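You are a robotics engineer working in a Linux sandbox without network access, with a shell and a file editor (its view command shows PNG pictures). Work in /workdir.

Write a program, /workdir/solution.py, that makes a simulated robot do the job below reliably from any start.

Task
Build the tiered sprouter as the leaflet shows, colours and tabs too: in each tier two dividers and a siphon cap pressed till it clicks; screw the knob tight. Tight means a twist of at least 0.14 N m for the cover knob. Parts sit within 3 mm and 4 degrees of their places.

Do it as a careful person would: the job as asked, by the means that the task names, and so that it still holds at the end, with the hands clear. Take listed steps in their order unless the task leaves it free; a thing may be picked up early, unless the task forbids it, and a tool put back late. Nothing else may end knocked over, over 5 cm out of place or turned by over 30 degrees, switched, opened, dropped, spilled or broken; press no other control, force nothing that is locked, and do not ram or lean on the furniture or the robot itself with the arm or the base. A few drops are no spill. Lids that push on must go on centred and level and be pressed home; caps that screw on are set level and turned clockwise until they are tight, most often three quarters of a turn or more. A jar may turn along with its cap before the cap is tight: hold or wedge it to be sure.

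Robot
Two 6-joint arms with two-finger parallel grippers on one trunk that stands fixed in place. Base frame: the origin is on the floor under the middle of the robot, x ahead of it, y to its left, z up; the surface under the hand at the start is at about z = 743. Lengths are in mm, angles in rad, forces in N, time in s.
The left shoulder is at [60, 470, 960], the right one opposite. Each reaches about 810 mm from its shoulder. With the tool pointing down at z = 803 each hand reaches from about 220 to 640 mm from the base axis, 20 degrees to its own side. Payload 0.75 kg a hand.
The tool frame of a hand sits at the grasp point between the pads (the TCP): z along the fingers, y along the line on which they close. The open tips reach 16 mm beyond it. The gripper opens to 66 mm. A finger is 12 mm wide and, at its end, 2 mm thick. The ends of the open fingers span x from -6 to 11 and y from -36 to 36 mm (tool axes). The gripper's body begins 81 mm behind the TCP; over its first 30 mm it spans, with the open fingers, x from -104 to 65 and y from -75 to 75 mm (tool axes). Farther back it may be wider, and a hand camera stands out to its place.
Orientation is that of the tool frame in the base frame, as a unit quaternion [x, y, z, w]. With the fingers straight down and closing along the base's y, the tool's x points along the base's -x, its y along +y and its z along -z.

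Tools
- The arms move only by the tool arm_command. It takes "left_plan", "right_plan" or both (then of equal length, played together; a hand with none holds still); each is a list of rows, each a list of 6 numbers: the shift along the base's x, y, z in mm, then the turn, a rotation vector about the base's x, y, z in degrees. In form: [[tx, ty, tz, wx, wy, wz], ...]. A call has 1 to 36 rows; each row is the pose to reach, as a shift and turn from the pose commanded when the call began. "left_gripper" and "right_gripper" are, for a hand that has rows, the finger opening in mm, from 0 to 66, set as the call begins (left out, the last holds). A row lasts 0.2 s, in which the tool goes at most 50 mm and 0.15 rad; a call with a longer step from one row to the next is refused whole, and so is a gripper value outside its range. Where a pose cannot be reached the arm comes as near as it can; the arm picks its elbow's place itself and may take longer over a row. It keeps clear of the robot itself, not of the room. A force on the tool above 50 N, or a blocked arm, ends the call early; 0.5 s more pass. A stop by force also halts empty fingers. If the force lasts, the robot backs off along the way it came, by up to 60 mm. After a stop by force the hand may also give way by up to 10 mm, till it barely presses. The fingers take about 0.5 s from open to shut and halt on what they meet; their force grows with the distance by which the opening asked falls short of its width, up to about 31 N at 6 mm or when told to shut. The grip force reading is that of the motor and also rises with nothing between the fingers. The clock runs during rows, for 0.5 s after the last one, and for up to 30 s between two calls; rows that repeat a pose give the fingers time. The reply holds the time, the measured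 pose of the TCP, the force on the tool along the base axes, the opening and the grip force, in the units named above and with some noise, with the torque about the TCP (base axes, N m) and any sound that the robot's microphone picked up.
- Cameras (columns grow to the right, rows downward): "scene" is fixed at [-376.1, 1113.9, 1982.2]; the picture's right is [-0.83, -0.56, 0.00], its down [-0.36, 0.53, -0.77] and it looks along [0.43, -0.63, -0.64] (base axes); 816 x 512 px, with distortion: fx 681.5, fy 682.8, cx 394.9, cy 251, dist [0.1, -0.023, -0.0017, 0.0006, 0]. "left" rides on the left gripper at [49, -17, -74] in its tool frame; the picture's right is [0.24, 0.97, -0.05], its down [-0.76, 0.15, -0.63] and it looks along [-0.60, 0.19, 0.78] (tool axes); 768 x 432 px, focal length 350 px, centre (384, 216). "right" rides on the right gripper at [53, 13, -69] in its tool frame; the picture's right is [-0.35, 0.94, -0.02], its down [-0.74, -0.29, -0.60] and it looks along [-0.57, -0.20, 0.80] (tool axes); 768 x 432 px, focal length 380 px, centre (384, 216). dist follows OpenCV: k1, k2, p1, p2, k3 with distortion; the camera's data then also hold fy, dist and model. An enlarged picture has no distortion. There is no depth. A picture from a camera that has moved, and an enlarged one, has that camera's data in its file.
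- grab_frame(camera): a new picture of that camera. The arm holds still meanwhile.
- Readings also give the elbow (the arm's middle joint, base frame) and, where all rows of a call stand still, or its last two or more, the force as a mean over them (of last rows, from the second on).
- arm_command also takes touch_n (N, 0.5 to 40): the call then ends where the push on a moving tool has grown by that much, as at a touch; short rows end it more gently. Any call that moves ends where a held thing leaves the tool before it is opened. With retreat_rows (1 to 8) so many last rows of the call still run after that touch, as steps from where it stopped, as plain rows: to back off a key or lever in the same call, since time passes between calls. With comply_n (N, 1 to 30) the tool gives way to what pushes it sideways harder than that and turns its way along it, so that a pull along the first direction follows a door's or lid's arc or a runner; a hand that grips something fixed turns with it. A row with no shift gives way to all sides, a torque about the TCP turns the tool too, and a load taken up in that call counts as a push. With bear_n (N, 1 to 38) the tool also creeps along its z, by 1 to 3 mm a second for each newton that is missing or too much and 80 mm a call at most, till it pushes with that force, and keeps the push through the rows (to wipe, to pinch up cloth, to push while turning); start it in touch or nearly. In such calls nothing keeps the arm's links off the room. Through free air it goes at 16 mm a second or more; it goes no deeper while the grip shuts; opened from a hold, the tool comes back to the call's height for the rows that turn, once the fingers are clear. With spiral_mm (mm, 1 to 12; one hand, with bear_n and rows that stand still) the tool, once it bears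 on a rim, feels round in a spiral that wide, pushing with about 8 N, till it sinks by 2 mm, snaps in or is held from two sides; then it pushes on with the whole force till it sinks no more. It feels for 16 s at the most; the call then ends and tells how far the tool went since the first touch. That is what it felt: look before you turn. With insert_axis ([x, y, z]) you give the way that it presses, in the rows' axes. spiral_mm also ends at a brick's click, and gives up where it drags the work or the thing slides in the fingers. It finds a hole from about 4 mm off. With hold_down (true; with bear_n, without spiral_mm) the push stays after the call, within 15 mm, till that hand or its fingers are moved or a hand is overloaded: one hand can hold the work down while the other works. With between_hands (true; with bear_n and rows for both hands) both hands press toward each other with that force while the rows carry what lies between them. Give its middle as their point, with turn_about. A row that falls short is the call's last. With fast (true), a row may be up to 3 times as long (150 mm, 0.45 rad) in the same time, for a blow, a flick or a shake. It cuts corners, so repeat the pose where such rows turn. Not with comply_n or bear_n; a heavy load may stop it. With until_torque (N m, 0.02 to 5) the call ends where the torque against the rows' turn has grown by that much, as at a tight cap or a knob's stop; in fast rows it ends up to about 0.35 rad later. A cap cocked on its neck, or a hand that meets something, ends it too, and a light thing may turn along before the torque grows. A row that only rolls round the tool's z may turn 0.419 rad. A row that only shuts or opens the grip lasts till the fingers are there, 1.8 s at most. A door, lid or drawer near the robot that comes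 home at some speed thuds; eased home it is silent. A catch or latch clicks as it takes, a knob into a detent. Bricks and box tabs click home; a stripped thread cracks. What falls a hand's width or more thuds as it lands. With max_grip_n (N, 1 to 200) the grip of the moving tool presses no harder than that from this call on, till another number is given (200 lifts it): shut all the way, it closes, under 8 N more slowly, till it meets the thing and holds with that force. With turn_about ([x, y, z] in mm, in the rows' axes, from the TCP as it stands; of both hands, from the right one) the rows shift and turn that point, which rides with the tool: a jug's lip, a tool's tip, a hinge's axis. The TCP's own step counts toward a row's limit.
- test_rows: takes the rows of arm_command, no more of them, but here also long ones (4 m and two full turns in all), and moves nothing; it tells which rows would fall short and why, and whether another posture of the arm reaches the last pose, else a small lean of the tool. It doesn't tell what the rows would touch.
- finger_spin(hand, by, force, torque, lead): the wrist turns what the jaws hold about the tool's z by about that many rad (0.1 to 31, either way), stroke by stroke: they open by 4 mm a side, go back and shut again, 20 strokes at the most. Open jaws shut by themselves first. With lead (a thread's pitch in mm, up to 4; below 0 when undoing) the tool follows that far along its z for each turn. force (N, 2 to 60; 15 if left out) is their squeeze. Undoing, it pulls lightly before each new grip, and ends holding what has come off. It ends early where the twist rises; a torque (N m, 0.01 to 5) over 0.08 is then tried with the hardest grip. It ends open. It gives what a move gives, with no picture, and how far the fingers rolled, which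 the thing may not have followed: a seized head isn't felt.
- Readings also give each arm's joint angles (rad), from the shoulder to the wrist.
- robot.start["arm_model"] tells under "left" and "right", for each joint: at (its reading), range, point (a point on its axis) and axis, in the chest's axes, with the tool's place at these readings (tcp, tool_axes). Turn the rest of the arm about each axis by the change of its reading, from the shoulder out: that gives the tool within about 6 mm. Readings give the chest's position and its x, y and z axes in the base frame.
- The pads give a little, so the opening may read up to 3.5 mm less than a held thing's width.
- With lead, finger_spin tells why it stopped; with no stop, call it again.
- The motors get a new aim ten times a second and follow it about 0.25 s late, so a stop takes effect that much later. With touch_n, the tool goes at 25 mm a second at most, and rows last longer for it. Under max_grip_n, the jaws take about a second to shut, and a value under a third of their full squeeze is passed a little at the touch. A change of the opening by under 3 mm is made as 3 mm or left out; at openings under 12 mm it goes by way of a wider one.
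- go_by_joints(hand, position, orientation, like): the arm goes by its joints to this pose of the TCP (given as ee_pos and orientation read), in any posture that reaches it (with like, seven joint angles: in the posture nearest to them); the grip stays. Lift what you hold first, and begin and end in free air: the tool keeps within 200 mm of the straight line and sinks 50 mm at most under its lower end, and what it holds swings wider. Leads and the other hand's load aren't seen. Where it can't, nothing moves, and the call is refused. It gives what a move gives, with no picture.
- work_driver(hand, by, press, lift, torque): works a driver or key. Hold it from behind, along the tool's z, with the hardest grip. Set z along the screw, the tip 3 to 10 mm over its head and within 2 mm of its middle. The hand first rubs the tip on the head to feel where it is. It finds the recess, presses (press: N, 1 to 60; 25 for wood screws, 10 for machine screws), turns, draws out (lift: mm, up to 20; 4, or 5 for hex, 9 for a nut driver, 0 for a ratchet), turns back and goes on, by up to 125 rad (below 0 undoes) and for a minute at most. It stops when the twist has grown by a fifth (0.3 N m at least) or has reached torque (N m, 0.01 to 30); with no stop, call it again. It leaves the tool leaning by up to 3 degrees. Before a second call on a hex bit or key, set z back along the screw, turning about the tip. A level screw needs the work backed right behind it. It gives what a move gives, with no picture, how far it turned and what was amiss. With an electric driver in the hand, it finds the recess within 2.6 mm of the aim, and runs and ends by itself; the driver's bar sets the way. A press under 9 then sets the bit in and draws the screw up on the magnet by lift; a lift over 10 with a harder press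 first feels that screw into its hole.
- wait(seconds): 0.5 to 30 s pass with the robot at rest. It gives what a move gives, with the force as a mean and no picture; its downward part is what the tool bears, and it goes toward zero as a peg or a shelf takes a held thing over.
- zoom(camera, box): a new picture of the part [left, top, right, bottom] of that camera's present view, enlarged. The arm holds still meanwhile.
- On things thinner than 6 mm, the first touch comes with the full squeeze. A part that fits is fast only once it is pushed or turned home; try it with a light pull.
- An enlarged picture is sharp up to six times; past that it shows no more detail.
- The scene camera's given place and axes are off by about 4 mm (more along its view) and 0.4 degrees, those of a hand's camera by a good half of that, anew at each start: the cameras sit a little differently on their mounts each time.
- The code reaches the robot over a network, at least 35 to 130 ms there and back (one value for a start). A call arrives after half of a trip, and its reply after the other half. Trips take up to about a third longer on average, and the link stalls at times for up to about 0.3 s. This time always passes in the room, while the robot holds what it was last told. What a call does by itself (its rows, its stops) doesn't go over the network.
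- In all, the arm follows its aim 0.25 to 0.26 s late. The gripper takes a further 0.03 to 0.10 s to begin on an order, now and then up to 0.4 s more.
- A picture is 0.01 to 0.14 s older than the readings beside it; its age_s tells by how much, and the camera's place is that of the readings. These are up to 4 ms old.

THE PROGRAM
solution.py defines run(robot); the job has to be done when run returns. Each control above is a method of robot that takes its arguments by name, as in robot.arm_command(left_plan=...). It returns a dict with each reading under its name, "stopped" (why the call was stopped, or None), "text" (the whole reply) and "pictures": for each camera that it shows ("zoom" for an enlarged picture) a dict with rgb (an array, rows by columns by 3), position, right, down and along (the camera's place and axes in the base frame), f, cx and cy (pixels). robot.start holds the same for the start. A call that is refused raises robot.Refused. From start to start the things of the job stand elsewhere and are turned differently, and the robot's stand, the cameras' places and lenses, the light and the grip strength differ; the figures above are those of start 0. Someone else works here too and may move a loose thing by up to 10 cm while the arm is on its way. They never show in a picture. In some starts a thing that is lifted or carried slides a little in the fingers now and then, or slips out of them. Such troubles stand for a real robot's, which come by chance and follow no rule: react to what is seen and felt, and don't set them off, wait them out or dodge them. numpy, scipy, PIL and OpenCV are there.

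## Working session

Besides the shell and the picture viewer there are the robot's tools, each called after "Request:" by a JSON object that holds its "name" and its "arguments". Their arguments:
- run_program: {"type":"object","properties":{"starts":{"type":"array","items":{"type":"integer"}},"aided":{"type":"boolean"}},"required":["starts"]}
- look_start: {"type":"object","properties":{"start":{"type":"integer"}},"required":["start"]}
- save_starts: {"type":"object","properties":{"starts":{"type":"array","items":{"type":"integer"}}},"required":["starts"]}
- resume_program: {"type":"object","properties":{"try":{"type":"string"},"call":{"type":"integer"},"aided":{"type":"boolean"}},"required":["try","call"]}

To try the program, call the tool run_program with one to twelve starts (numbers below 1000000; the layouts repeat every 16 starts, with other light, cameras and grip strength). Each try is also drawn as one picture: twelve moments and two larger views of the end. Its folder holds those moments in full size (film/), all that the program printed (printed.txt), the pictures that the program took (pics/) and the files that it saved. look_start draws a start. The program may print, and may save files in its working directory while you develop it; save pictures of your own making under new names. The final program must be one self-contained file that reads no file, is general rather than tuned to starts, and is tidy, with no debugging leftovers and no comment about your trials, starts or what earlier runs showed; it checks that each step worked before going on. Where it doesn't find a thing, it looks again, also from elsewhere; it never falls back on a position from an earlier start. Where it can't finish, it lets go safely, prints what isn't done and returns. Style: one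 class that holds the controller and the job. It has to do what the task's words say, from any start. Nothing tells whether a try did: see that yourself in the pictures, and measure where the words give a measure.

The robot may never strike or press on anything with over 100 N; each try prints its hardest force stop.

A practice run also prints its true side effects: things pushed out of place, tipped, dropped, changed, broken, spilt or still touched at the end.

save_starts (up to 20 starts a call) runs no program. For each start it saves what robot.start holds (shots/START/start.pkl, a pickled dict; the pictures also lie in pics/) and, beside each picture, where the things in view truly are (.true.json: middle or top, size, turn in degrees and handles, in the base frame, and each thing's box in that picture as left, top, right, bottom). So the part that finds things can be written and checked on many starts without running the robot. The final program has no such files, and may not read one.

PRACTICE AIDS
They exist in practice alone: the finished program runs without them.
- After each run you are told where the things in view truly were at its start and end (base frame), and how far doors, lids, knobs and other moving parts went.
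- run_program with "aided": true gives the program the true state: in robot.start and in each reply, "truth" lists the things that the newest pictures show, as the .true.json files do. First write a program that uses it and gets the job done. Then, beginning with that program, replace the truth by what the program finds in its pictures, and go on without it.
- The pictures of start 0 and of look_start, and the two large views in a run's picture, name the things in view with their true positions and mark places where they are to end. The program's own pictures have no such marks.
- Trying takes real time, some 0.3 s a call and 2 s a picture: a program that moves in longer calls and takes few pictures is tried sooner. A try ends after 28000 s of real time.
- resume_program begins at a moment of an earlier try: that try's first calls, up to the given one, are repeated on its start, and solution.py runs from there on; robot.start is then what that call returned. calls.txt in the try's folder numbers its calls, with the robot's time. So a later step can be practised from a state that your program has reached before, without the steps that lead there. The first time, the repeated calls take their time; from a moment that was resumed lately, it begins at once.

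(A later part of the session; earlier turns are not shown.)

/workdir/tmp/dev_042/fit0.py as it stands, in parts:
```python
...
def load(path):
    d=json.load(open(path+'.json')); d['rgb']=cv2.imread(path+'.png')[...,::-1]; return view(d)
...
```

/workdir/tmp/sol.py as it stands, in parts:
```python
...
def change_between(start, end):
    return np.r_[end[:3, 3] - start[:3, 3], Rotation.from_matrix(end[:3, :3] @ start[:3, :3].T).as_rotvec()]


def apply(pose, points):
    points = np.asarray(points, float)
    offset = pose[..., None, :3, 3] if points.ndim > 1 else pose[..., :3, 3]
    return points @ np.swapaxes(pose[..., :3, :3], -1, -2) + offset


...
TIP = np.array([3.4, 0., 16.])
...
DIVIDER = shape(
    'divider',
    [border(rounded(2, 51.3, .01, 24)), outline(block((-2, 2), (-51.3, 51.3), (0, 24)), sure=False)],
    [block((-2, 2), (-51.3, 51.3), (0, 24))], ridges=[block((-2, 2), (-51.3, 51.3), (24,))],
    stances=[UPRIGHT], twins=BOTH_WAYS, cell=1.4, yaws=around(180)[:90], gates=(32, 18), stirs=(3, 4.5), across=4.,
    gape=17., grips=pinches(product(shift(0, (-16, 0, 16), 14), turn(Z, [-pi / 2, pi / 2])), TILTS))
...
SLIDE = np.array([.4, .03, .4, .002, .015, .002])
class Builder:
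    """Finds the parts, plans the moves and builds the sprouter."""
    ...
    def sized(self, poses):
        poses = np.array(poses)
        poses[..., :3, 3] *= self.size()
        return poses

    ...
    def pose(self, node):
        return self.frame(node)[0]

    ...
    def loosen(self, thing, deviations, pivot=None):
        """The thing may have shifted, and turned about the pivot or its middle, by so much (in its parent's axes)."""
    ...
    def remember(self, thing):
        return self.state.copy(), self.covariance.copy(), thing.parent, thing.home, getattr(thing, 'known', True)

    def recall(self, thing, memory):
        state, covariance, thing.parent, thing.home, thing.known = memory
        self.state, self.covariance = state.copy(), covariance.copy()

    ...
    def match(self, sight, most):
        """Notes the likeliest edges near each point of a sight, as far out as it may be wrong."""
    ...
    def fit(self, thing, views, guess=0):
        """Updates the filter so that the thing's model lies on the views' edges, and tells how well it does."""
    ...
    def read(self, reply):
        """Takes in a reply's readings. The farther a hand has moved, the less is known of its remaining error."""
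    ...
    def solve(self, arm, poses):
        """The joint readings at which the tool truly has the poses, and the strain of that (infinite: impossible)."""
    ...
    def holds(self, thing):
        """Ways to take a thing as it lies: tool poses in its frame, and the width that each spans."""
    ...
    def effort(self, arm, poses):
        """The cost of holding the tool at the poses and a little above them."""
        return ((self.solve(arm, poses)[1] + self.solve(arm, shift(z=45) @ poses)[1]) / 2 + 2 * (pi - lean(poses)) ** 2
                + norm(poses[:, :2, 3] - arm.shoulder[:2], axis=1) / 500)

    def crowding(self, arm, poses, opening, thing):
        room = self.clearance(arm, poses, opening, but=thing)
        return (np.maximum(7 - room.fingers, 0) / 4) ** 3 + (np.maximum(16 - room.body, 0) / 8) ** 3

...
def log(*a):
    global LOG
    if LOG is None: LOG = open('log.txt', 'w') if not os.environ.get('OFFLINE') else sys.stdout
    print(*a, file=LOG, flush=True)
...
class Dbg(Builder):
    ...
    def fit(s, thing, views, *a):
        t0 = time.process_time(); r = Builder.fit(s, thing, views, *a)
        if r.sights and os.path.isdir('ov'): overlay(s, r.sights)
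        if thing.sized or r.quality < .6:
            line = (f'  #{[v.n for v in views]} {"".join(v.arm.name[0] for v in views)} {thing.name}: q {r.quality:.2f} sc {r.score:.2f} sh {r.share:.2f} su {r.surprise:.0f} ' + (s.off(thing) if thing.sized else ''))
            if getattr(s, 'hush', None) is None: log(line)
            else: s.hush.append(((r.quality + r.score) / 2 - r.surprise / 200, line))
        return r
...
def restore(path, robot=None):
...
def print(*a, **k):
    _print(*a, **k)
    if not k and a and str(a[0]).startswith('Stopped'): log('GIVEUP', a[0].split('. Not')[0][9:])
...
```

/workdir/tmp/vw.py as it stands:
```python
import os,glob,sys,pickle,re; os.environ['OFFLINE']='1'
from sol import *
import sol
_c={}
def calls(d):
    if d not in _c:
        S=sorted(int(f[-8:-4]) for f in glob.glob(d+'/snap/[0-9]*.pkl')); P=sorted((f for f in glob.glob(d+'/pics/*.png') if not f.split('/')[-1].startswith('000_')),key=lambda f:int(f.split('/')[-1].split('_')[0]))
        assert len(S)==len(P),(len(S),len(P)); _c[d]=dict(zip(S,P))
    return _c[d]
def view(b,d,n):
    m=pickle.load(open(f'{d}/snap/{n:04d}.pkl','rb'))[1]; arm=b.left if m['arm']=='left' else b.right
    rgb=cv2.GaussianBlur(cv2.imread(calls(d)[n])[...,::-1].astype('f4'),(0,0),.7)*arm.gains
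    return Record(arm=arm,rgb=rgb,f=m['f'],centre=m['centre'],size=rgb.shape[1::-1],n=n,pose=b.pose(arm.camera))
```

```bash
cd /workdir && cat dev/p1.py
```

```text
"""Builds the tiered sprouter.

Wire models of the parts are fitted to the hand cameras' pictures. One Kalman filter holds the parts' poses, their
common size and the errors of both arms and cameras. One hand sets each part in while the other one watches from the
side. Lengths are in mm, angles in rad; poses are 4 x 4 matrices, and a part's origin is the middle of its underside.
"""
from contextlib import suppress
from types import SimpleNamespace as Record

import cv2
import numpy as np
from numpy import pi, radians
from numpy.linalg import inv, norm
from scipy.spatial import ConvexHull
from scipy.spatial.transform import Rotation

X, Y, Z = 0, 1, 2


# ---------------------------------------------------------------- geometry

def turn(axis, angle):
    """Rotations about a coordinate axis, one for each angle."""
    pose = np.zeros(np.shape(angle) + (4, 4))
    i, j = (axis + 1) % 3, (axis + 2) % 3
    pose[..., axis, axis] = pose[..., 3, 3] = 1
    pose[..., i, i] = pose[..., j, j] = np.cos(angle)
    pose[..., j, i] = np.sin(angle)
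    pose[..., i, j] = -pose[..., j, i]
    return pose


def shift(x=0., y=0., z=0.):
    """Translations, one for each set of coordinates."""
    pose = np.zeros(np.broadcast(x, y, z).shape + (4, 4)) + np.eye(4)
    pose[..., X, 3], pose[..., Y, 3], pose[..., Z, 3] = x, y, z
    return pose


def rigid(axes, position):
    u, _, vt = np.linalg.svd(axes)
    pose = shift(*position)
    pose[:3, :3] = u @ vt
    return pose


def product(*factors):
    """All products of one pose from each factor."""
    poses = np.eye(4)[None]
    for factor in factors:
        poses = (poses[:, None] @ np.reshape(factor, (-1, 4, 4))).reshape(-1, 4, 4)
    return poses


def nudged(pose, change):
    """The pose shifted by change[:3] and turned about its own origin by change[3:]."""
    moved = pose.copy()
    moved[:3, 3] += change[:3]
    moved[:3, :3] = cv2.Rodrigues(np.array(change[3:], float))[0] @ pose[:3, :3]
    return moved


def change_between(start, end):
    return np.r_[end[:3, 3] - start[:3, 3], Rotation.from_matrix(end[:3, :3] @ start[:3, :3].T).as_rotvec()]


def apply(pose, points):
    points = np.asarray(points, float)
    offset = pose[..., None, :3, 3] if points.ndim > 1 else pose[..., :3, 3]
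    return points @ np.swapaxes(pose[..., :3, :3], -1, -2) + offset


def unit(vectors):
    return vectors / np.maximum(norm(vectors, axis=-1, keepdims=True), 1e-9)


def ramp(value, zero, one):
    return np.clip((value - zero) / (one - zero), 0, 1)


def around(count):
    return np.arange(count) * 2 * pi / count


def lean(pose):
    """Angle between a pose's z axis and the upward direction."""
    return np.arccos(np.clip(pose[..., Z, Z], -1, 1))


def twists(axes, points):
    """Columns (velocity at the room's origin, spin) of unit turns about the given axes through the given points."""
    return np.vstack([np.cross(points, axes).T, axes.T])


def at_point(columns, point):
    """The same twists as columns (velocity at the point, spin)."""
    return np.vstack([columns[:3] + np.cross(columns[3:].T, point).T, columns[3:]])


# ---------------------------------------------------------------- arms

SHOULDERS = {'left': np.array([60., 470., 960.]), 'right': np.array([60., -470., 960.])}
SENSES = {'left': np.array([-1, 1, 1, -1, 1, -1]), 'right': np.ones(6)}
UPPER_ARM, FOREARM, HAND = np.hypot(300, 59.55), 300., 199.7
CROOK = np.arctan2(59.55, 300)
STRETCH = 598.
JOINT_AXES = (Z, Y, Y, X, Y, X)
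LOWEST_JOINTS = np.array([-2., -1.6, .2, -1.7, .3, -2.95])
HIGHEST_JOINTS = np.array([2., 1.19, 3.05, 1.7, 2.13, 2.95])
STIFFNESS = 1e3 * np.array([140, 190, 235, 65, 115, 10])
OPEN = 66.
TIP = np.array([3.4, 0., 16.])
DOWN = turn(Y, pi)
BULK = np.array([[0, y, -94, 22] for y in (-60, -30, 0, 30, 60)] + [[0, 0, -135, 36], [0, 0, -190, 42], [-78, 0, -130, 36]])


def links(shoulder, joints):
    """Frames of the six joints and, last, of the tool."""
    q = np.moveaxis(joints, -1, 0)
    frames = [shift(*shoulder) @ turn(Z, q[0])]
    for step in (turn(Y, q[1] + CROOK), shift(z=UPPER_ARM) @ turn(Y, q[2] - CROOK - pi / 2),
                 shift(FOREARM) @ turn(X, q[3]), turn(Y, q[4]), turn(X, q[5]), turn(Y, pi / 2) @ shift(z=HAND)):
        frames.append(frames[-1] @ step)
    return frames


def joint_twists(frames):
    return twists(np.array([frame[:3, axis] for frame, axis in zip(frames, JOINT_AXES)]),
                  np.array([frame[:3, 3] for frame in frames[:6]]))


def tool_slopes(frames):
    """How each joint shifts and turns the tool."""
    return at_point(joint_twists(frames), frames[-1][:3, 3])


def levers(frames):
    """How far the hand's weight hangs out from each joint, as a share of the most."""
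    hand = apply(frames[-1], (0, 0, -140))
    arms = [frame[..., X, axis] * (frame[..., Y, 3] - hand[..., Y]) - frame[..., Y, axis] * (frame[..., X, 3] - hand[..., X])
            for frame, axis in zip(frames, JOINT_AXES)]
    return np.stack(arms, -1) / (600, 600, 300, 60, 60, 60)


def resting_lags(shoulder, joints):
    """Where each joint comes to rest against its command, having moved up and having moved down."""
    load = levers(links(shoulder, joints))
    return (1e-3 * ((-2.5, -8, -1.5, -2.5, -3.5, -3) + load * (0, 15, 0, 0, 0, 0)),
            1e-3 * ((2.5, 4, 8, 2.5, 4.5, 3) + load * (0, 48, 8, 0, 0, 0)))


def joints_for(shoulder, pose):
    """Joint angles for tool poses (as near as the arm's length allows), and the stretch that the poses ask for."""
    wrist = pose[..., :3, 3] - HAND * pose[..., :3, Z] - shoulder
    stretch = norm(wrist, axis=-1)
    span = np.clip(stretch, 20, STRETCH + 4)
    waist = np.arctan2(wrist[..., Y], wrist[..., X])
    slope = np.arctan2(norm(wrist[..., :2], axis=-1), wrist[..., Z])
    slope -= np.arccos((UPPER_ARM ** 2 + span ** 2 - FOREARM ** 2) / (2 * UPPER_ARM * span))
    bend = np.arccos((span ** 2 - UPPER_ARM ** 2 - FOREARM ** 2) / (2 * UPPER_ARM * FOREARM))
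    rest = turn(Y, pi / 2 - slope - bend) @ turn(Z, -waist) @ pose @ turn(Y, -pi / 2)
    return np.stack([waist, slope - CROOK, bend + CROOK, np.arctan2(rest[..., 1, 0], -rest[..., 2, 0]),
                     np.arccos(np.clip(rest[..., 0, 0], -1, 1)), np.arctan2(rest[..., 0, 1], rest[..., 0, 2])],
                    -1), stretch


def finger_section(depth, side):
    """Corners of a finger's cross-section at some depth from its tip, with the pad at y = 0."""
    wide = min(depth, 56)
    return [[x, side * y, TIP[Z] - depth] for x in (-1.6 - .4 * wide, 8.5 + .28 * wide)
            for y in (.08 * depth, 2.1 + .44 * wide)]


def hand_spheres(opening, camera):
    """Middles (in the tool frame) and radii of spheres that cover the fingers, the gripper's body and its cameras."""
    spheres = [*BULK, [*apply(camera, (0, 0, -9)), 15]]
    for side in (-1, 1):
        for depth in (0, 4, 8, 13, 19, 26, 34, 44, 56, 70):
            corners = np.array(finger_section(depth, side)) + (0, side * opening / 2, 0)
            spheres += [[*point, 0] for point in (*corners, (corners[1] + corners[3]) / 2)]
    return np.array(spheres)


# ---------------------------------------------------------------- the parts, at their nominal size

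def rounded(half_x, half_y, radius, z, x=0.):
    """Outline of a rectangle with round corners, anticlockwise from above."""
    return np.array([[x + sx * (half_x - radius) + radius * np.cos(a), sy * (half_y - radius) + radius * np.sin(a), z]
                     for k, (sx, sy) in enumerate([(1, 1), (-1, 1), (-1, -1), (1, -1)])
                     for a in np.linspace(0, pi / 2, 5) + k * pi / 2])


def circle(radius, z, x=0., count=40):
    return np.c_[x + radius * np.cos(around(count)), radius * np.sin(around(count)), np.full(count, z)]


def lathe(*profile, x=0., count=40):
    return np.vstack([circle(radius, z, x, count) for radius, z in profile])


def slab(half_x, half_y, radius, low, high, bevel, x=0.):
    """Corner points of a block with round corners and bevelled edges."""
    steps = [(bevel * (1 - np.cos(a)), bevel * (1 - np.sin(a))) for a in radians([0, 30, 60, 90])]
    return np.vstack([rounded(half_x - inset, half_y - inset, max(radius - inset, .01), z, x)
                      for inset, rise in steps for z in (low + rise, high - rise)])


def block(xs, ys, zs):
    return np.array([[x, y, z] for x in xs for y in ys for z in zs], float)


def tray(half_x, half_y, wall, low, floor, high):
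    """Floor and four walls as blocks."""
    xs, ys = (3.5 - half_x, half_x - 3.5), (3.5 - half_y, half_y - 3.5)
    return ([block((1.8 - half_x, half_x - 1.8), (1.8 - half_y, half_y - 1.8), (low, floor))]
            + [block(xs, (side * half_y, side * (half_y - wall)), (low, high)) for side in (-1, 1)]
            + [block((side * half_x, side * (half_x - wall)), ys, (low, high)) for side in (-1, 1)])


def outline(points, tone=None, sure=True):
    """The silhouette of a convex body. Edges that are not sure may be missing in a good picture."""
    return Record(points=points, closed=True, convex=True, tone=tone, sure=sure)


def border(points, tone=None, sure=True, closed=True):
    """A line on a surface, with the tone (the part's own if left out) on its left-hand side."""
    return Record(points=np.array(points, float), closed=closed, convex=False, tone=tone, sure=sure)


def shape(name, edges, solids, margin=-.5, ridges=None, **traits):
    """A model: edges to look for, and convex solids that hide things (grown by the margin) and stand in the way."""
    faces = [np.unique(ConvexHull(points).equations.round(5), axis=0) for points in solids]
    corners = np.vstack(solids)
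    return Record(name=name, edges=edges, solids=solids, margin=margin, ridges=ridges, corners=corners,
                  planes=np.vstack(faces), hull=np.unique(ConvexHull(corners).equations.round(5), axis=0),
                  starts=np.cumsum([0] + [len(planes) for planes in faces[:-1]]), height=corners[:, Z].max(),
                  radius=norm(corners - (0, 0, corners[:, Z].max() / 2), axis=1).max(), **traits)


def pinches(places, tilts):
    """Poses of the fingertips with their lowest point at the places, closing along their y and tilted about it."""
    tilts = radians(tilts)
    return product(places, shift(z=5 * abs(np.sin(tilts))) @ turn(Y, tilts), DOWN)


def finger(side):
    line = np.array([[15.5, 17.1, -19], [8.2, 2.2, 16.2], [8.7, 0, 16], [-1.5, 0, 16], [-13.8, 3.3, -19]]) * (1, side, 1)
    body = np.vstack([finger_section(depth, side) for depth in (0, 56, 75)])
    return shape(f'finger {side}', [border(line[::side], closed=False)], [body], margin=1.5)


def gripper_body(camera):
    spheres = [sphere for sphere in hand_spheres(0, camera) if sphere[3]]
    return shape('gripper', [], [sphere[:3] + block(*[(-sphere[3], sphere[3])] * 3) for sphere in spheres])


BOTH_WAYS = turn(Z, [0, pi])
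UPRIGHT = np.eye(4)
TILTS = (-32, -24, -16, -8, 0, 8, 16, 24, 32)
STEM_X, SLOT_X = 50.1, 24.
LABEL = block(np.linspace(-23, 23, 9), (-59.6,), np.linspace(11, 29, 5))
BESIDE_LABEL = block((-46, -40, -34, 34, 40, 46), (-58,), np.linspace(11, 29, 5))
NOTCHES = block((-11,), np.linspace(-36, 36, 7), (4,))
LYING = shift(-12, 0, 2) @ turn(Y, pi / 2)
TAB = block(np.linspace(80, 90, 4), np.linspace(-16, 16, 8), (35.5,))

BASE = shape(
    'base',
    [border(rounded(77.6, 57.6, 5.6, 41.6)), border(rounded(72.9, 52.9, 3, 41.6)[::-1], sure=False),
     outline(np.vstack([slab(77.3, 57.3, 6, 0, 20, 6), slab(78, 58, 6, 20, 42, 1.5)]), sure=False)],
    tray(78, 58, 5, 4, 5, 42) + [block((-72, 72), (-52, 52), (0, 4))], ridges=tray(78, 58, 5, 42, 42, 42)[1:],
    stances=[UPRIGHT], twins=BOTH_WAYS, cell=2.5, yaws=around(90)[:45], gates=(), across=5.5, gape=26.,
    grips=pinches(product(BOTH_WAYS, [shift(0, 55.3, 19), shift(75.3, 0, 19) @ turn(Z, pi / 2)], BOTH_WAYS), TILTS))
TIER = shape(
    'tier',
    [outline(slab(75, 55, 6, 7.2, 40, 1)), outline(slab(71.3, 51.3, 4, 0, 7.4, 1)),
     outline(slab(9.8, 19.8, 1.5, 31, 35, 1.5, 83), sure=False), border(circle(2, 22, STEM_X)[::-1], sure=False),
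     border(rounded(74.8, 54.8, 5.8, 39.6), 'light', False), border(rounded(72.7, 52.7, 3.7, 39.6)[::-1], 'light', False)],
    tray(75, 55, 2.4, 6, 8, 40) + [block((-71, 71), (-51, 51), (0, 8)), block((74, 93), (-20, 20), (31, 35))],
    stances=[UPRIGHT], twins=UPRIGHT[None], cell=3., yaws=around(72), gates=(6,), stirs=(3, 5), across=2.4,
    gape=22.,
    grips=pinches(product([shift(0, 53.8, 19), shift(0, -53.8, 19), shift(-73.8, 0, 19) @ turn(Z, pi / 2)], BOTH_WAYS),
                  TILTS))
COVER = shape(
    'cover',
    [outline(slab(75, 55, 6, 6, 10, .3)), border(rounded(74.9, 54.9, 6, 10), 'light'),
     border(rounded(75, 55, 6, 6), 'crease', False), outline(slab(71.3, 51.3, 4, 0, 7, .5), sure=False)]
    + [border(rounded(1, 30, .01, 10, x)[::-1], sure=False) for x in (-56, -48, -40, 40, 48, 56)],
    [np.vstack([rounded(75, 55, 6, z) for z in (6, 10)]), block((-70, 70), (-50, 50), (0, 8)),
     lathe((11, 9), (11, 21), count=12), lathe((3.2, 20), (3.2, 31), count=8)],
    ridges=tray(75, 55, 5, 10, 10, 10)[1:],
    stances=[UPRIGHT], twins=BOTH_WAYS, cell=2.5, yaws=around(90)[:45], gates=(6,), stirs=(3, 5), across=22.,
    gape=42., grips=pinches(turn(Z, around(16)) @ shift(z=11.5), TILTS[1:-1]))
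DIVIDER = shape(
    'divider',
    [border(rounded(2, 51.3, .01, 24)), outline(block((-2, 2), (-51.3, 51.3), (0, 24)), sure=False)],
    [block((-2, 2), (-51.3, 51.3), (0, 24))], ridges=[block((-2, 2), (-51.3, 51.3), (24,))],
    stances=[UPRIGHT], twins=BOTH_WAYS, cell=1.4, yaws=around(180)[:90], gates=(32, 18), stirs=(3, 4.5), across=4.,
    gape=17., grips=pinches(product(shift(0, (-16, 0, 16), 14), turn(Z, [-pi / 2, pi / 2])), TILTS))
FALLEN = shape(
    'fallen divider',
    [outline(block((-12, 12), (-51.3, 51.3), (0, 4)), sure=False), border(rounded(12, 51.3, .01, 4))],
    [block((-12, 12), (-51.3, 51.3), (0, 4))],
    stances=[shift(z=9), shift(z=9) @ turn(Y, .7), shift(z=9) @ turn(Y, -.7), shift(z=41)], twins=UPRIGHT[None], cell=2.,
    yaws=around(120)[:60], across=24., gape=36.,
    grips=pinches(product(shift(0, (-44, -35, -26, 26, 35, 44), .5), turn(Z, [-pi / 2, pi / 2])), (-8, 0, 8)))
CAP = shape(
    'cap',
    [outline(lathe((8, 0), (8, 17), (5, 20)), 'redder'), border(circle(4.3, 0), 'light'),
     border(circle(5, 20), 'crease'), border(circle(8, 17), 'crease')],
    [lathe((8, 0), (8, 17), (5, 20), count=12)],
    stances=[UPRIGHT, shift(-10, 0, 8) @ turn(Y, pi / 2), shift(z=20) @ DOWN], twins=None, cell=.8, yaws=around(24),
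    gates=(12,), stirs=(3, 5, 7), across=16., gape=30., grips=pinches(turn(Z, around(16)) @ shift(z=10), TILTS))
KNOB = shape(
    'knob',
    [outline(lathe((15, 4.7), (15, 15.8), (14.6, 17.4), (13.4, 18.6), (11.8, 19)))],
    [lathe((15, 4.7), (15, 17), (13, 19), count=12), lathe((9, 0), (9, 5), count=8)],
    stances=[UPRIGHT, shift(-10, 0, 15) @ turn(Y, pi / 2), shift(z=19) @ DOWN], twins=None, cell=1., yaws=around(24),
    gates=(10,), stirs=(), across=30., gape=48.,
    grips=pinches(turn(Z, around(16)) @ shift(z=6), TILTS) @ shift(TIP[X]))
FINGERS = {side: finger(side) for side in (-1, 1)}


def gap_to(model, points, filled=True):
    """How far points in the model's frame lie outside it (a lower bound; below zero inside), its hollows filled or not."""
    planes, starts = (model.hull, [0]) if filled else (model.planes, model.starts)
    return np.maximum.reduceat(points @ planes[:, :3].T + planes[:, 3], starts, axis=-1).min(-1)


def hidden_by(model, points, eye):
    """Which points the model's solids hide from the eye (or from an eye each); all in the model's frame."""
    normals, offsets = model.planes[:, :3], model.planes[:, 3] - model.margin
    near, far = points @ normals.T + offsets, eye @ normals.T + offsets
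    crossing = near / (near - far + 1e-12)
    enters = np.maximum.reduceat(np.where(near > 0, np.where(far > 0, 2, crossing), 0), model.starts, axis=1)
    leaves = np.minimum.reduceat(np.where((near <= 0) & (far > 0), crossing, 1), model.starts, axis=1)
    return (enters < leaves).any(1)


# ---------------------------------------------------------------- pictures

HUES = {'green': (105, 22, .3), 'yellow': (46, 12, .52), 'orange': (22, 11, .52), 'red': (-3, 15, .5),
        'dark green': (115, 50, .14), 'greenish': (108, 63, .14)}


def tone_measures(rgb, tone):
    """For each pixel: how surely it has the tone (0 to 1), and a value that drops where the tone ends."""
    hue, saturation, value = np.moveaxis(cv2.cvtColor(np.ascontiguousarray(rgb, 'f4'), cv2.COLOR_RGB2HSV), -1, 0)
    if tone == 'white':
        return ramp(saturation, .42, .26) * ramp(value, 25, 50), .6 * np.log(value + 20) - saturation
    if tone in ('light', 'crease'):
        return np.ones_like(value), np.log(value + 10)
    if tone in ('redder', 'ruddy'):
        redness = np.log((rgb[..., 0] + 4) / (rgb[..., 1] + 4))
        return ramp(redness + .4 * (tone == 'ruddy'), .25, .5), .7 * redness
    if tone in ('black', 'dark'):
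        return ramp(value / (1 if tone == 'black' else 2), 75, 50), -np.log(value + 10)
    middle, width, least = HUES[tone]
    off = abs((hue - middle + 180) % 360 - 180)
    return (ramp(off, width + 3, width - 3) * ramp(saturation, least - .08, least + .08) * ramp(value, 12, 30),
            saturation * value / (value + 10) * ramp(off, width + 14, width - 6))


def colour_gains(pictures):
    """Gains for red, green and blue that make the nearly grey parts of the pictures grey."""
    colours = np.vstack([np.asarray(rgb, 'f4')[::6, ::6].reshape(-1, 3) for rgb in pictures])
    colours, gains = colours[(colours.min(1) > 50) & (colours.max(1) < 240)], np.ones(3, 'f4')
    for _ in range(3):
        greys = colours[(colours * gains).min(1) > .8 * (colours * gains).max(1)]
        if len(greys) > 200:
            gains = np.median(greys.mean(1, keepdims=True) / greys, 0)
    return gains


def project(view, points):
    """Pixels and camera coordinates of points in the room."""
    local = apply(inv(view.pose), points)
    return view.centre + view.f * local[..., :2] / np.maximum(local[..., 2:], 1), local


def in_picture(view, pixels, margin=3):
    return ((pixels > margin) & (pixels < np.array(view.size) - 1 - margin)).all(-1)


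def colours_at(view, points):
    return cv2.remap(view.rgb, project(view, points)[0][None].astype('f4'), None, cv2.INTER_LINEAR)[0]


def toned(view, points, tone):
    """How surely the view shows the tone at each of the points in the room."""
    return tone_measures(colours_at(view, points)[None], tone)[0][0]


def edge_points(model, eye, focal, spacing):
    """Points along the model's edges, so many pixels apart as seen from the eye: places, directions, edge numbers."""
    segments, numbers = [], []
    for number, edge in enumerate(model.edges):
        points = edge.points
        if edge.convex:
            ahead = unit(np.clip(eye, points.min(0), points.max(0)) - eye)
            right = unit(np.cross(ahead, (.3, .5, .81)))
            local = (points - eye) @ np.array([right, np.cross(ahead, right), ahead]).T
            flat = 1000 * local[:, :2] / np.maximum(local[:, 2:], .1)
            points = points[cv2.convexHull(flat.astype('f4'), clockwise=True, returnPoints=False)[:, 0]]
        pairs = np.stack([points, np.roll(points, -1, 0)], 1)[:None if edge.closed else -1]
        segments.append(pairs)
        numbers += [number] * len(pairs)
    first, last = np.moveaxis(np.vstack(segments) - eye, 1, 0)
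    lengths = norm(unit(first) - unit(last), axis=1) * focal + 1e-9
    ends = np.cumsum(lengths)
    along = np.arange(spacing / 2, ends[-1], np.clip(ends[-1] / 120, 1.5, spacing))
    i = np.searchsorted(ends, along)
    share = 1 - (ends[i] - along) / lengths[i]
    near, far = share * norm(first[i], axis=1), (1 - share) * norm(last[i], axis=1)
    steps = last[i] - first[i]
    return eye + first[i] + steps * (near / (near + far))[:, None], unit(steps), np.array(numbers)[i]


def edge_evidence(rgb, pixels, normals, tones, reach):
    """Along each outward normal, pixel by pixel: how much it looks like the end of the tone, and where exactly."""
    steps = np.arange(-reach - 6, reach + 7)
    profile = 0
    for aside in (-1.6, 0, 1.6):
        grid = (pixels + aside * normals[:, ::-1] * (1, -1))[:, None] + normals[:, None] * steps[:, None]
        profile += cv2.remap(rgb, grid.astype('f4'), None, cv2.INTER_LINEAR, borderMode=cv2.BORDER_REPLICATE) / 3

    def at(values, offset):
        return values[:, 6 + offset:7 + offset + 2 * reach]

    slope = 2 * norm(np.gradient(profile, axis=1), axis=2)
    before, here, after = at(slope, -1), at(slope, 0), at(slope, 1)
    places = steps[6:-6] + np.clip((before - after) / (2 * np.minimum(before + after - 2 * here, -1e-3)), -.5, .5)
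    sure, level = np.zeros((2,) + slope.shape)
    for tone in set(tones):
        sure[tones == tone], level[tones == tone] = tone_measures(profile[tones == tone], tone)
    drop = sum(weight * (at(level, -k) - at(level, k)) for k, weight in enumerate((.25, .25, .2, .1, .1, .1), 1))
    drop[tones == 'crease'] = abs(drop[tones == 'crease'])
    drop = np.clip(drop / np.clip(.8 * drop.max(1, keepdims=True), .12, .45), 0, 1)
    peaks = (here >= before) & (here > after)
    return peaks * here ** 2 / (here ** 2 + 50) * np.maximum(at(sure, -4), at(sure, -2)) * drop ** 2, places


def best_slide(evidence, normals, reach):
    """The shift in the picture that brings most points of an outline onto edges."""
    width = 2 * (reach // 10) + 3
    spread = cv2.blur(cv2.dilate(evidence.astype('f4'), np.ones((1, width))), (width, 1))
    slides = np.mgrid[-reach:reach + 1:2, -reach:reach + 1:2].reshape(2, -1).T
    slides = slides[norm(slides, axis=1) <= reach]
    votes = spread[np.arange(len(normals)), np.rint(slides @ normals.T).astype(int) + reach].sum(1)
    return slides[np.argmax(votes * (1 - .2 * (slides ** 2).sum(1) / reach ** 2))]


def support(weights, normals):
    """The share of an outline that was found, weighing the direction in which least of it was found."""
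    if len(weights) < 8:
        return 0.
    facing = (normals @ np.array([np.cos(around(16)[:8]), np.sin(around(16)[:8])])) ** 4
    return (weights.mean() + ((weights @ facing + weights.mean()) / (facing.sum(0) + 1)).min()) / 2


def fill_hull(image, points, value):
    hull = cv2.convexHull(np.rint(np.clip(points, -4000, 4000) * 8).astype('i4'))
    cv2.fillConvexPoly(image, hull, value, shift=3)


def from_above(view, image, low, high, cell, z):
    """The image as it would lie on the level z between two corners (x, y): rows run along x, columns along y."""
    x, y = np.meshgrid(np.arange(low[X], high[X], cell), np.arange(low[Y], high[Y], cell), indexing='ij')
    pixels = project(view, np.dstack([x, y, np.full_like(x, z)]))[0]
    return cv2.remap(image.astype('f4'), np.clip(pixels, -9, 9999).astype('f4'), None, cv2.INTER_LINEAR)
```

```bash
cd /workdir/tmp && cat > t1.py <<'E'
from vw import *
b,m=restore('../runs/047_start56/snap/add_0499.pkl'); choices,support,place=m['args']
for t in b.dividers:
    if t.fitted: continue
    print(t.name,b.pose(t)[:3,3])
    takes,w=b.holds(t); arm=b.right
    P=b.pose(t)@takes
    e=b.effort(arm,P); c=b.crowding(arm,P,17,t)
    print(e.reshape(-1,9).round(1)); print(c.reshape(-1,9).round(1))
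    for g in b.pose(support)@b.sized(place)@t.model.twins:
        P=g@takes; print('goal'); print(b.effort(arm,P).reshape(-1,9).round(1)); print(b.crowding(arm,P,17,t).reshape(-1,9).round(1))
    np.set_printoptions(precision=2)
    print(b.solve(arm,b.pose(t)@takes)[0][18:36])
    break
E
python3 t1.py; cd ..; grep -h -B1 searched runs/04[127]_*/log.txt | grep -v '^--' | cut -c1-150 | awk 'NR%2==1{a=$0} NR%2==0{print a; print $0}' | grep -A0 -E "divider|cap" | sed 's/ at \[[^]]*\]//' | head -90
```

```text
divider 2 [ 385.6 -351.2  749.3]
[[inf inf 1.3 0.8 0.7 0.8 0.9 1.1 1.4]
 [inf inf inf inf inf inf inf inf inf]
 [inf inf inf 0.7 0.7 0.7 0.9 1.1 1.3]
 [inf inf inf inf inf inf inf inf inf]
 [inf inf inf 0.7 0.7 0.7 0.8 1.  1.3]
 [inf inf inf inf inf inf inf inf inf]]
[[0.  0.  0.  0.  0.  0.  0.  0.  0. ]
 [0.  0.  0.  0.  0.  0.  0.  0.  0. ]
 [0.  0.  0.  0.  0.  0.  0.  0.  0. ]
 [0.  0.  0.  0.  0.  0.  0.  0.  0. ]
 [0.1 0.  0.  0.  0.  0.  0.  0.  0. ]
 [0.  0.  0.  0.  0.  0.  0.  0.1 0.1]]
goal
[[inf inf inf inf inf inf inf inf inf]
 [1.8 1.5 1.4 inf inf inf inf inf inf]
 [inf inf inf inf inf inf inf inf inf]
 [1.8 1.6 2.  inf inf inf inf inf inf]
 [inf inf inf inf inf inf inf inf inf]
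 [1.9 1.6 inf inf inf inf inf inf inf]]
[[0.  0.  0.  0.  0.  0.  0.  0.  0.4]
 [0.  0.  0.  0.  0.  0.  0.  0.  0. ]
 [0.  0.  0.  0.  0.  0.  0.  0.  0. ]
 [0.  0.  0.  0.  0.  0.  0.  0.  0. ]
 [0.  0.  0.  0.  0.  0.  0.  0.  0. ]
 [0.  0.  0.  0.  0.  0.  0.  0.  0.4]]
goal
[[1.9 1.6 inf inf inf inf inf inf inf]
 [inf inf inf inf inf inf inf inf inf]
 [1.8 1.6 2.  inf inf inf inf inf inf]
 [inf inf inf inf inf inf inf inf inf]
 [1.8 1.5 1.4 inf inf inf inf inf inf]
 [inf inf inf inf inf inf inf inf inf]]
[[0.  0.  0.  0.  0.  0.  0.  0.  0.4]
 [0.  0.  0.  0.  0.  0.  0.  0.  0. ]
 [0.  0.  0.  0.  0.  0.  0.  0.  0. ]
 [0.  0.  0.  0.  0.  0.  0.  0.  0. ]
 [0.  0.  0.  0.  0.  0.  0.  0.  0. ]
 [0.  0.  0.  0.  0.  0.  0.  0.  0.4]]
[[ 0.34  0.26  2.55 -3.15  0.27  3.1 ]
 [ 0.34  0.25  2.45 -0.07  0.07  0.01]
 [ 0.34  0.27  2.34 -0.02  0.3  -0.03]
 [ 0.34  0.32  2.23 -0.02  0.51 -0.03]
 [ 0.34  0.38  2.11 -0.02  0.71 -0.03]
 [ 0.34  0.45  1.98 -0.02  0.9  -0.04]
 [ 0.34  0.53  1.86 -0.02  1.09 -0.04]
 [ 0.34  0.61  1.73 -0.02  1.27 -0.04]
 [ 0.34  0.71  1.6  -0.02  1.45 -0.04]
 [ 0.34  0.68  1.63 -0.02  1.43  3.1 ]
 [ 0.34  0.59  1.76 -0.02  1.25  3.1 ]
 [ 0.34  0.5   1.89 -0.02  1.07  3.1 ]
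 [ 0.34  0.43  2.02 -0.01  0.88  3.1 ]
 [ 0.34  0.36  2.14 -0.01  0.69  3.1 ]
 [ 0.34  0.3   2.26 -0.01  0.48  3.09]
 [ 0.34  0.26  2.37  0.    0.27  3.08]
 [ 0.34  0.25  2.48  2.37  0.06  0.71]
 [ 0.34  0.27  2.57  3.1   0.3  -0.02]]
  #[274, 275] rl siphon cap 1: q 0.59 sc 0.64 sh 0.73 su 0 err [-0.1  2.5 -3. ] tilt 0.6/1
  searched  #[274, 275] rl siphon cap 1: q 0.59 sc 0.64 sh 0.73 su 0 err [-0.   2.5 -3. ] tilt 0.6/1
--
  #[247, 248] rl siphon cap 3: q 0.53 sc 0.64 sh 0.68 su 1 err [ 7.6 -2.4  1. ] tilt 0.9/1
  searched  #[247, 248] rl siphon cap 3: q 0.55 sc 0.65 sh 0.68 su 1 err [ 7.6 -2.6  1. ] tilt 0.9/1
  #[651, 652] rl siphon cap 2: q 0.56 sc 0.65 sh 0.72 su 8 err [ 7.5 -1.9  0.9] tilt 7.4/1
  searched  #[651, 652] rl siphon cap 2: q 0.57 sc 0.65 sh 0.74 su 4 err [ 7.6 -1.7  0.7] tilt 8.6/1
--
  #[254, 255] rl siphon cap 2: q 0.53 sc 0.59 sh 0.72 su 0 err [-0.3  0.7  0.3] tilt 0.6/0
  searched  #[254, 255] rl siphon cap 2: q 0.55 sc 0.61 sh 0.70 su 0 err [-0.3  0.8  0.2] tilt 0.8/0
  #[304, 305] rl siphon cap 3: q 0.52 sc 0.53 sh 0.71 su 0 err [-1.7 -6.7 -0.2] tilt 0.6/1
  searched  #[304, 305] rl siphon cap 3: q 0.52 sc 0.53 sh 0.71 su 0 err [-1.9 -6.7  0. ] tilt 0.9/1
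  #[454, 455] rl siphon cap 1: q 0.16 sc 0.20 sh 0.75 su 38 err [-4.4 -3.7 -1.1] tilt 1.4/1
  searched  #[454, 455] rl siphon cap 1: q 0.75 sc 0.77 sh 0.65 su 14 err [ 0.5 -5.5 -3. ] tilt 2.7/4
  #[658, 659] rl siphon cap 1: q 0.46 sc 0.55 sh 0.73 su 5 err [-6.8 -6.9  1.5] tilt 2.4/4
  searched  #[658, 659] rl siphon cap 1: q 0.47 sc 0.59 sh 0.73 su 10 err [-8.6 -7.1  3.3] tilt 4.5/4
  #[710, 711] rl siphon cap 1: q 0.40 sc 0.50 sh 0.77 su 0 err [-7.2 -6.   3. ] tilt 0.8/8
  searched  #[710, 711] rl siphon cap 1: q 0.42 sc 0.54 sh 0.80 su 4 err [ -4.3 -10.4   4.3] tilt 1.9/7
  #[725, 726] rl siphon cap 1: q 0.41 sc 0.51 sh 0.77 su 0 err [-0.8 -5.6  2.5] tilt 0.7/7
  searched  #[725, 726] rl siphon cap 1: q 0.42 sc 0.51 sh 0.80 su 5 err [-3.3 -6.4  3.4] tilt 2.3/7
  #[734, 735] rl siphon cap 1: q 0.42 sc 0.52 sh 0.76 su 0 err [ 0.9 -7.4  3. ] tilt 0.9/7
  searched  #[734, 735] rl siphon cap 1: q 0.82 sc 0.85 sh 0.62 su 10 err [-1.5 -5.8 -0.6] tilt 7.3/8
  #[843, 844] rl siphon cap 1: q 0.58 sc 0.63 sh 0.62 su 6 err [-4.7 -7.3  0.9] tilt 3.0/2
  searched  #[843, 844] rl siphon cap 1: q 0.64 sc 0.69 sh 0.64 su 8 err [-6.3 -7.3  1.8] tilt 4.9/2
  #[847, 848] rl siphon cap 1: q 0.47 sc 0.58 sh 0.75 su 3 err [-8.3 -7.7  3.3] tilt 0.9/8
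  searched  #[847, 848] rl siphon cap 1: q 0.47 sc 0.59 sh 0.76 su 8 err [-8.4 -7.9  3.3] tilt 1.2/8
--
  #[239, 240] rl siphon cap 1: q 0.55 sc 0.64 sh 0.72 su 1 err [ 1.6 -6.2 -0.8] tilt 3.1/3
  searched  #[239, 240] rl siphon cap 1: q 0.56 sc 0.65 sh 0.72 su 6 err [ 1.9 -6.3 -0.9] tilt 3.0/3
  #[238, 239] rl siphon cap 1: q 0.59 sc 0.69 sh 0.72 su 0 err [-0.5  6.1 -1.1] tilt 0.9/1
  searched  #[238, 239] rl siphon cap 1: q 0.59 sc 0.68 sh 0.72 su 0 err [-0.6  6.  -1. ] tilt 0.5/1
--
  #[240, 241] rl siphon cap 2: q 0.42 sc 0.55 sh 0.51 su 0 err [-5.3  1.4  0.3] tilt 0.3/1
  searched  #[240, 241] rl siphon cap 2: q 0.42 sc 0.55 sh 0.51 su 1 err [-5.3  1.4  0.3] tilt 0.9/1
  #[380, 381] rl siphon cap 3: q 0.53 sc 0.64 sh 0.50 su 2 err [-5.5  1.4 -0.1] tilt 0.9/0
  searched  #[380, 381] rl siphon cap 3: q 0.51 sc 0.59 sh 0.54 su 2 err [-5.8  1.5  0. ] tilt 2.7/0
  #[384, 385] rl siphon cap 3: q 0.57 sc 0.66 sh 0.52 su 3 err [-5.6  1.3 -0.3] tilt 1.3/2
  searched  #[384, 385] rl siphon cap 3: q 0.58 sc 0.66 sh 0.52 su 1 err [-5.6  1.3 -0.3] tilt 2.0/2
  #[388, 389] rl siphon cap 3: q 0.56 sc 0.63 sh 0.53 su 1 err [-5.5  0.6 -0.3] tilt 0.9/1
  searched  #[388, 389] rl siphon cap 3: q 0.57 sc 0.63 sh 0.51 su 1 err [-5.5  0.6 -0.3] tilt 1.1/1
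  #[398, 399] rl siphon cap 3: q 0.53 sc 0.63 sh 0.49 su 1 err [-5.3  1.1  0.2] tilt 0.6/2
  searched  #[398, 399] rl siphon cap 3: q 0.53 sc 0.63 sh 0.51 su 1 err [-5.4  1.   0.5] tilt 1.0/2
  #[407, 408] rl siphon cap 3: q 0.59 sc 0.67 sh 0.47 su 14 err [-6.   0.2 -1.8] tilt 1.4/1
  searched  #[407, 408] rl siphon cap 3: q 0.58 sc 0.66 sh 0.46 su 13 err [-5.9  0.3 -1.9] tilt 1.5/1
  #[410, 411] rl siphon cap 3: q 0.56 sc 0.64 sh 0.49 su 7 err [-4.8  1.5 -2.5] tilt 1.4/3
  searched  #[410, 411] rl siphon cap 3: q 0.57 sc 0.65 sh 0.49 su 7 err [-4.8  1.4 -2.4] tilt 1.5/3
  #[421, 422] rl siphon cap 3: q 0.53 sc 0.62 sh 0.43 su 2 err [-5.7  0.9 -1.9] tilt 2.4/1
  searched  #[421, 422] rl siphon cap 3: q 0.53 sc 0.61 sh 0.43 su 2 err [-5.8  0.8 -1.8] tilt 2.6/1
  #[712, 713] rl siphon cap 3: q 0.57 sc 0.59 sh 0.29 su 0 err [-5.6  1.4  0.8] tilt 0.6/1
  searched  #[712, 713] rl siphon cap 3: q 0.57 sc 0.59 sh 0.29 su 0 err [-5.6  1.4  0.8] tilt 0.7/1
  #[852, 853] rl siphon cap 3: q 0.18 sc 0.23 sh 0.38 su 5 err [-9.   1.2  3.6] tilt 1.7/8
  searched  #[852, 853] rl siphon cap 3: q 0.50 sc 0.53 sh 0.31 su 1 err [-9.3  1.7  3.7] tilt 5.3/8
  #[856, 857] rl siphon cap 3: q 0.54 sc 0.56 sh 0.46 su 5 err [-10.1   2.3   4.2] tilt 12.3/8
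  searched  #[856, 857] rl siphon cap 3: q 0.76 sc 0.80 sh 0.33 su 1 err [-5.8  0.9  0.8] tilt 8.5/8
  #[879, 880] rl siphon cap 3: q 0.55 sc 0.60 sh 0.31 su 1 err [-6.4  1.2  1.6] tilt 6.9/6
  searched  #[879, 880] rl siphon cap 3: q 0.56 sc 0.60 sh 0.31 su 1 err [-6.4  1.2  1.7] tilt 7.0/6
  #[254, 255] rl siphon cap 3: q 0.58 sc 0.65 sh 0.49 su 1 err [-0.4 -2.6  0.4] tilt 0.9/0
  searched  #[254, 255] rl siphon cap 3: q 0.58 sc 0.65 sh 0.49 su 0 err [-0.4 -2.6  0.4] tilt 1.6/0
--
  #[231, 232] rl siphon cap 2: q 0.60 sc 0.62 sh 0.63 su 1 err [ 3.1 -3.6 -1.9] tilt 0.4/0
  searched  #[231, 232] rl siphon cap 2: q 0.60 sc 0.63 sh 0.65 su 0 err [ 3.  -3.6 -1.9] tilt 1.3/0
  #[238, 239] rl siphon cap 2: q 0.50 sc 0.57 sh 0.61 su 1 err [ 3.6 -4.2 -1.7] tilt 1.3/1
  searched  #[238, 239] rl siphon cap 2: q 0.50 sc 0.57 sh 0.61 su 1 err [ 3.5 -4.2 -1.6] tilt 1.5/1
--
  #[332, 333] lr divider 5: q 0.60 sc 0.65 sh 0.86 su 4 err [ 4.4  7.8 -1.1] yaw 0.9 tilt 4.1/4
  searched  #[332, 333] lr divider 5: q 0.61 sc 0.66 sh 0.87 su 3 err [ 4.8  7.7 -1.4] yaw 0.8 tilt 4.2/4
  #[336, 337] lr divider 5: q 0.57 sc 0.60 sh 0.86 su 0 err [ 3.9  7.7 -1. ] yaw 1.0 tilt 0.7/1
  searched  #[336, 337] lr divider 5: q 0.56 sc 0.61 sh 0.87 su 15 err [ 4.4  7.5 -1.5] yaw 1.0 tilt 0.7/1
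  #[342, 343] lr divider 5: q 0.49 sc 0.63 sh 0.85 su 1 err [ 2.9  8.2 -0.7] yaw 0.9 tilt 0.8/1
  searched  #[342, 343] lr divider 5: q 0.49 sc 0.61 sh 0.87 su 30 err [ 3.1  8.  -1.1] yaw 1.0 tilt 0.5/1
  #[353, 354] lr divider 5: q 0.50 sc 0.65 sh 0.77 su 0 err [1.9 5.7 4.9] yaw 1.1 tilt 1.1/0
  searched  #[353, 354] lr divider 5: q 0.51 sc 0.65 sh 0.77 su 0 err [1.9 5.8 4.9] yaw 1.2 tilt 1.0/0
--
  #[334, 335] lr divider 3: q 0.47 sc 0.60 sh 0.87 su 2 err [ 5.5  7.5 -0.7] yaw 0.8 tilt 0.5/1
  searched  #[334, 335] lr divider 3: q 0.47 sc 0.60 sh 0.87 su 1 err [ 5.5  7.5 -0.7] yaw 1.0 tilt 0.5/1
  #[338, 339] lr divider 3: q 0.46 sc 0.60 sh 0.86 su 0 err [ 4.1  8.2 -0.1] yaw 0.9 tilt 0.3/1
  searched  #[338, 339] lr divider 3: q 0.47 sc 0.60 sh 0.86 su 0 err [ 4.   8.3 -0.1] yaw 1.0 tilt 0.3/1
  #[343, 344] lr divider 3: q 0.51 sc 0.65 sh 0.86 su 0 err [ 3.8  7.8 -0.2] yaw 1.2 tilt 1.3/2
  searched  #[343, 344] lr divider 3: q 0.52 sc 0.65 sh 0.86 su 0 err [ 3.8  7.8 -0.2] yaw 1.2 tilt 1.4/2
  #[346, 347] lr divider 3: q 0.54 sc 0.66 sh 0.85 su 0 err [4.  8.  0.2] yaw 0.8 tilt 0.6/1
  searched  #[346, 347] lr divider 3: q 0.54 sc 0.66 sh 0.85 su 0 err [4.  8.  0.2] yaw 0.8 tilt 0.4/1
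  #[353, 354] lr divider 3: q 0.54 sc 0.70 sh 0.81 su 0 err [ 3.9  7.6 -0.2] yaw 1.5 tilt 0.7/1
  searched  #[353, 354] lr divider 3: q 0.54 sc 0.70 sh 0.81 su 0 err [ 3.9  7.5 -0.2] yaw 1.5 tilt 0.8/1
  #[542, 543] lr divider 4: q 0.58 sc 0.71 sh 0.84 su 0 err [3.4 7.6 0.2] yaw 0.9 tilt 1.4/2
  searched  #[542, 543] lr divider 4: q 0.58 sc 0.71 sh 0.84 su 0 err [3.4 7.6 0.2] yaw 0.9 tilt 1.4/2
  #[545, 546] lr divider 4: q 0.59 sc 0.70 sh 0.83 su 0 err [ 3.8  7.3 -0.4] yaw 1.2 tilt 0.4/0
  searched  #[545, 546] lr divider 4: q 0.60 sc 0.70 sh 0.83 su 0 err [ 3.8  7.3 -0.4] yaw 1.1 tilt 0.5/0
  #[550, 551] lr divider 4: q 0.57 sc 0.72 sh 0.81 su 1 err [3.5 7.7 0.2] yaw 0.4 tilt 0.8/1
  searched  #[550, 551] lr divider 4: q 0.57 sc 0.72 sh 0.81 su 0 err [3.6 7.7 0.1] yaw 0.4 tilt 0.8/1
  #[590, 591] lr divider 1: q 0.54 sc 0.63 sh 0.88 su 2 err [ 4.7  7.2 -0. ] yaw 1.0 tilt 0.7/1
```

```bash
cd /workdir/tmp && python3 - <<'E'
import pickle,glob
f=sorted(glob.glob('../shots/*/start.pkl'))[0]; s=pickle.load(open(f,'rb'))
am=s['arm_model']['right']
print([ (j.get('range')) for j in am['joints']] if 'joints' in am else am)
E
cat > t2.py <<'E'
from vw import *
import sol
sol.log=lambda *a:0
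old_tm=sol.tone_measures; old_sight=Builder.sight; old_ee=sol.edge_evidence
MODE=[0]
src=open('sol.py').read()
i=src.index('def edge_evidence'); j=src.index('def best_slide')
exec(src[i:j].replace("drop[tones == 'crease'] = abs(drop[tones == 'crease'])","drop[tones == 'crease'] = abs(drop[tones == 'crease']); drop[tones == 'grey'] = np.maximum(drop,-K[0]*drop)[tones == 'grey']"),sol.__dict__)
sol.K=[1]
sol.tone_measures=lambda rgb,t: old_tm(rgb,'white' if t=='grey' else t)
def sight(s,v,t):
    r=old_sight(s,v,t)
    if MODE[0] and t.model is DIVIDER: r.tones=np.where(r.numbers==1,'grey',r.tones)
    return r
Builder.sight=sight
R=[]
for d in sorted(glob.glob('../runs/047_*')):
    L=[l for l in open(d+'/log.txt') if re.match(r'  #\[\d+, \d+\] \w\w divider',l)]
    for l in L:
        q=float(l.split(' q ')[1][:4])
        n=int(re.findall(r'\d+',l)[1])
        if q>.7 and n%5: continue
        name=l.split('] ')[1][3:12]
        b,m=restore(f'{d}/snap/{n:04d}.pkl'); t=[t for t in b.parts if t.name==name][0]
        if t.parent not in b.arms: continue
        V=[view(b,d,n-1),view(b,d,n)]; mem=b.remember(t); out=[]
        for MODE[0],sol.K[0] in ((0,1),(1,1),(1,.7)):
            b.recall(t,mem); b.loosen(t,SLIDE,apply(b.pose(t.parent),TIP)); r=Builder.fit(b,t,V); out.append((r.quality,r.score,r.surprise,b.pose(t)))
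        dp=change_between(out[0][3],out[1][3])
        R.append([o[k] for o in out for k in range(3)]+[norm(dp[:3])])
        if q<.56 or norm(dp[:3])>.6: print(d[-2:],n,np.round(R[-1],2).tolist())
R=np.array(R); np.set_printoptions(precision=2); print(len(R)); print(np.percentile(R,[0,5,25,50,95,100],axis=0))
E
python3 t2.py
```

```text
{'at': [0.57858, 0.21921, 0.0, 1.49016, -0.00017, 1.44705, 0.57456], 'range': [[-3.05433, 3.05433], [-1.81514, 1.22173], [0.0, 0.0], [0.03491, 3.10669], [-3.05433, 3.05433], [-1.8326, 2.19911], [-3.05433, 3.05433]], 'point': [[60.0, -470.0, -48.0], [60.0, -470.0, 0.0], [60.0, -470.0, 0.0], [163.3, -402.5, 279.9], [329.1, -294.2, 252.3], [412.1, -240.1, 238.4], [410.8, -240.9, 133.7]], 'axis': [[0.0, 0.0, 1.0], [-0.5468, 0.8373, 0.0], [0.0, 0.0, 0.0], [-0.5468, 0.8373, 0.0], [0.8292, 0.5416, -0.1381], [-0.5468, 0.8372, -0.0002], [-0.0123, -0.0082, -0.9999]], 'slides': [False, False, False, False, False, False, False], 'tcp': [409.7, -241.7, 38.7], 'tool_axes': [[-0.9999, -0.0032, 0.0115], [-0.0033, 1.0, -0.0082], [-0.0115, -0.0082, -0.9999]]}
40 335 [0.47, 0.6, 1.53, 0.56, 0.63, 1.34, 0.61, 0.65, 1.11, 0.87]
40 339 [0.46, 0.6, 0.39, 0.57, 0.64, 0.52, 0.56, 0.63, 0.5, 0.1]
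40 344 [0.51, 0.65, 0.52, 0.62, 0.69, 0.61, 0.62, 0.69, 0.6, 0.03]
40 347 [0.54, 0.66, 0.41, 0.61, 0.69, 0.41, 0.61, 0.69, 0.41, 0.01]
40 354 [0.56, 0.71, 0.39, 0.58, 0.71, 0.34, 0.58, 0.71, 0.34, 0.04]
40 591 [0.54, 0.63, 1.58, 0.68, 0.69, 1.51, 0.66, 0.68, 1.26, 0.23]
40 608 [0.54, 0.65, 0.3, 0.62, 0.68, 0.29, 0.62, 0.68, 0.29, 0.03]
54 523 [0.55, 0.7, 0.31, 0.55, 0.7, 0.31, 0.55, 0.7, 0.31, 0.0]
57 304 [0.55, 0.63, 3.28, 0.71, 0.74, 3.3, 0.7, 0.74, 3.26, 0.03]
57 493 [0.55, 0.78, 0.08, 0.61, 0.8, 0.17, 0.61, 0.8, 0.17, 0.03]
57 498 [0.49, 0.71, 0.18, 0.5, 0.72, 0.18, 0.5, 0.72, 0.17, 0.02]
57 522 [0.46, 0.65, 1.2, 0.61, 0.72, 1.43, 0.61, 0.72, 1.59, 0.23]
57 548 [0.19, 0.28, 36.03, 0.65, 0.67, 0.86, 0.63, 0.65, 0.83, 11.74]
57 572 [0.19, 0.23, 26.3, 0.63, 0.66, 1.0, 0.6, 0.64, 0.96, 10.62]
57 597 [0.23, 0.26, 14.68, 0.53, 0.62, 1.08, 0.51, 0.61, 1.15, 7.55]
57 622 [0.25, 0.26, 16.08, 0.65, 0.68, 3.63, 0.62, 0.66, 3.47, 5.4]
64 170 [0.92, 0.79, 2.11, 0.92, 0.79, 0.96, 0.89, 0.78, 1.0, 1.4]
124
[[ 0.19  0.23  0.03  0.5   0.58  0.03  0.5   0.58  0.03  0.  ]
 [ 0.48  0.6   0.13  0.57  0.64  0.15  0.58  0.64  0.15  0.  ]
 [ 0.62  0.72  0.29  0.68  0.74  0.3   0.68  0.74  0.3   0.  ]
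 [ 0.84  0.8   0.55  0.87  0.81  0.58  0.86  0.81  0.57  0.01]
 [ 0.96  0.94 10.48  0.96  0.94  3.18  0.96  0.94  3.17  0.5 ]
 [ 0.99  0.96 36.03  0.99  0.96 27.19  0.99  0.96 26.91 11.74]]
```

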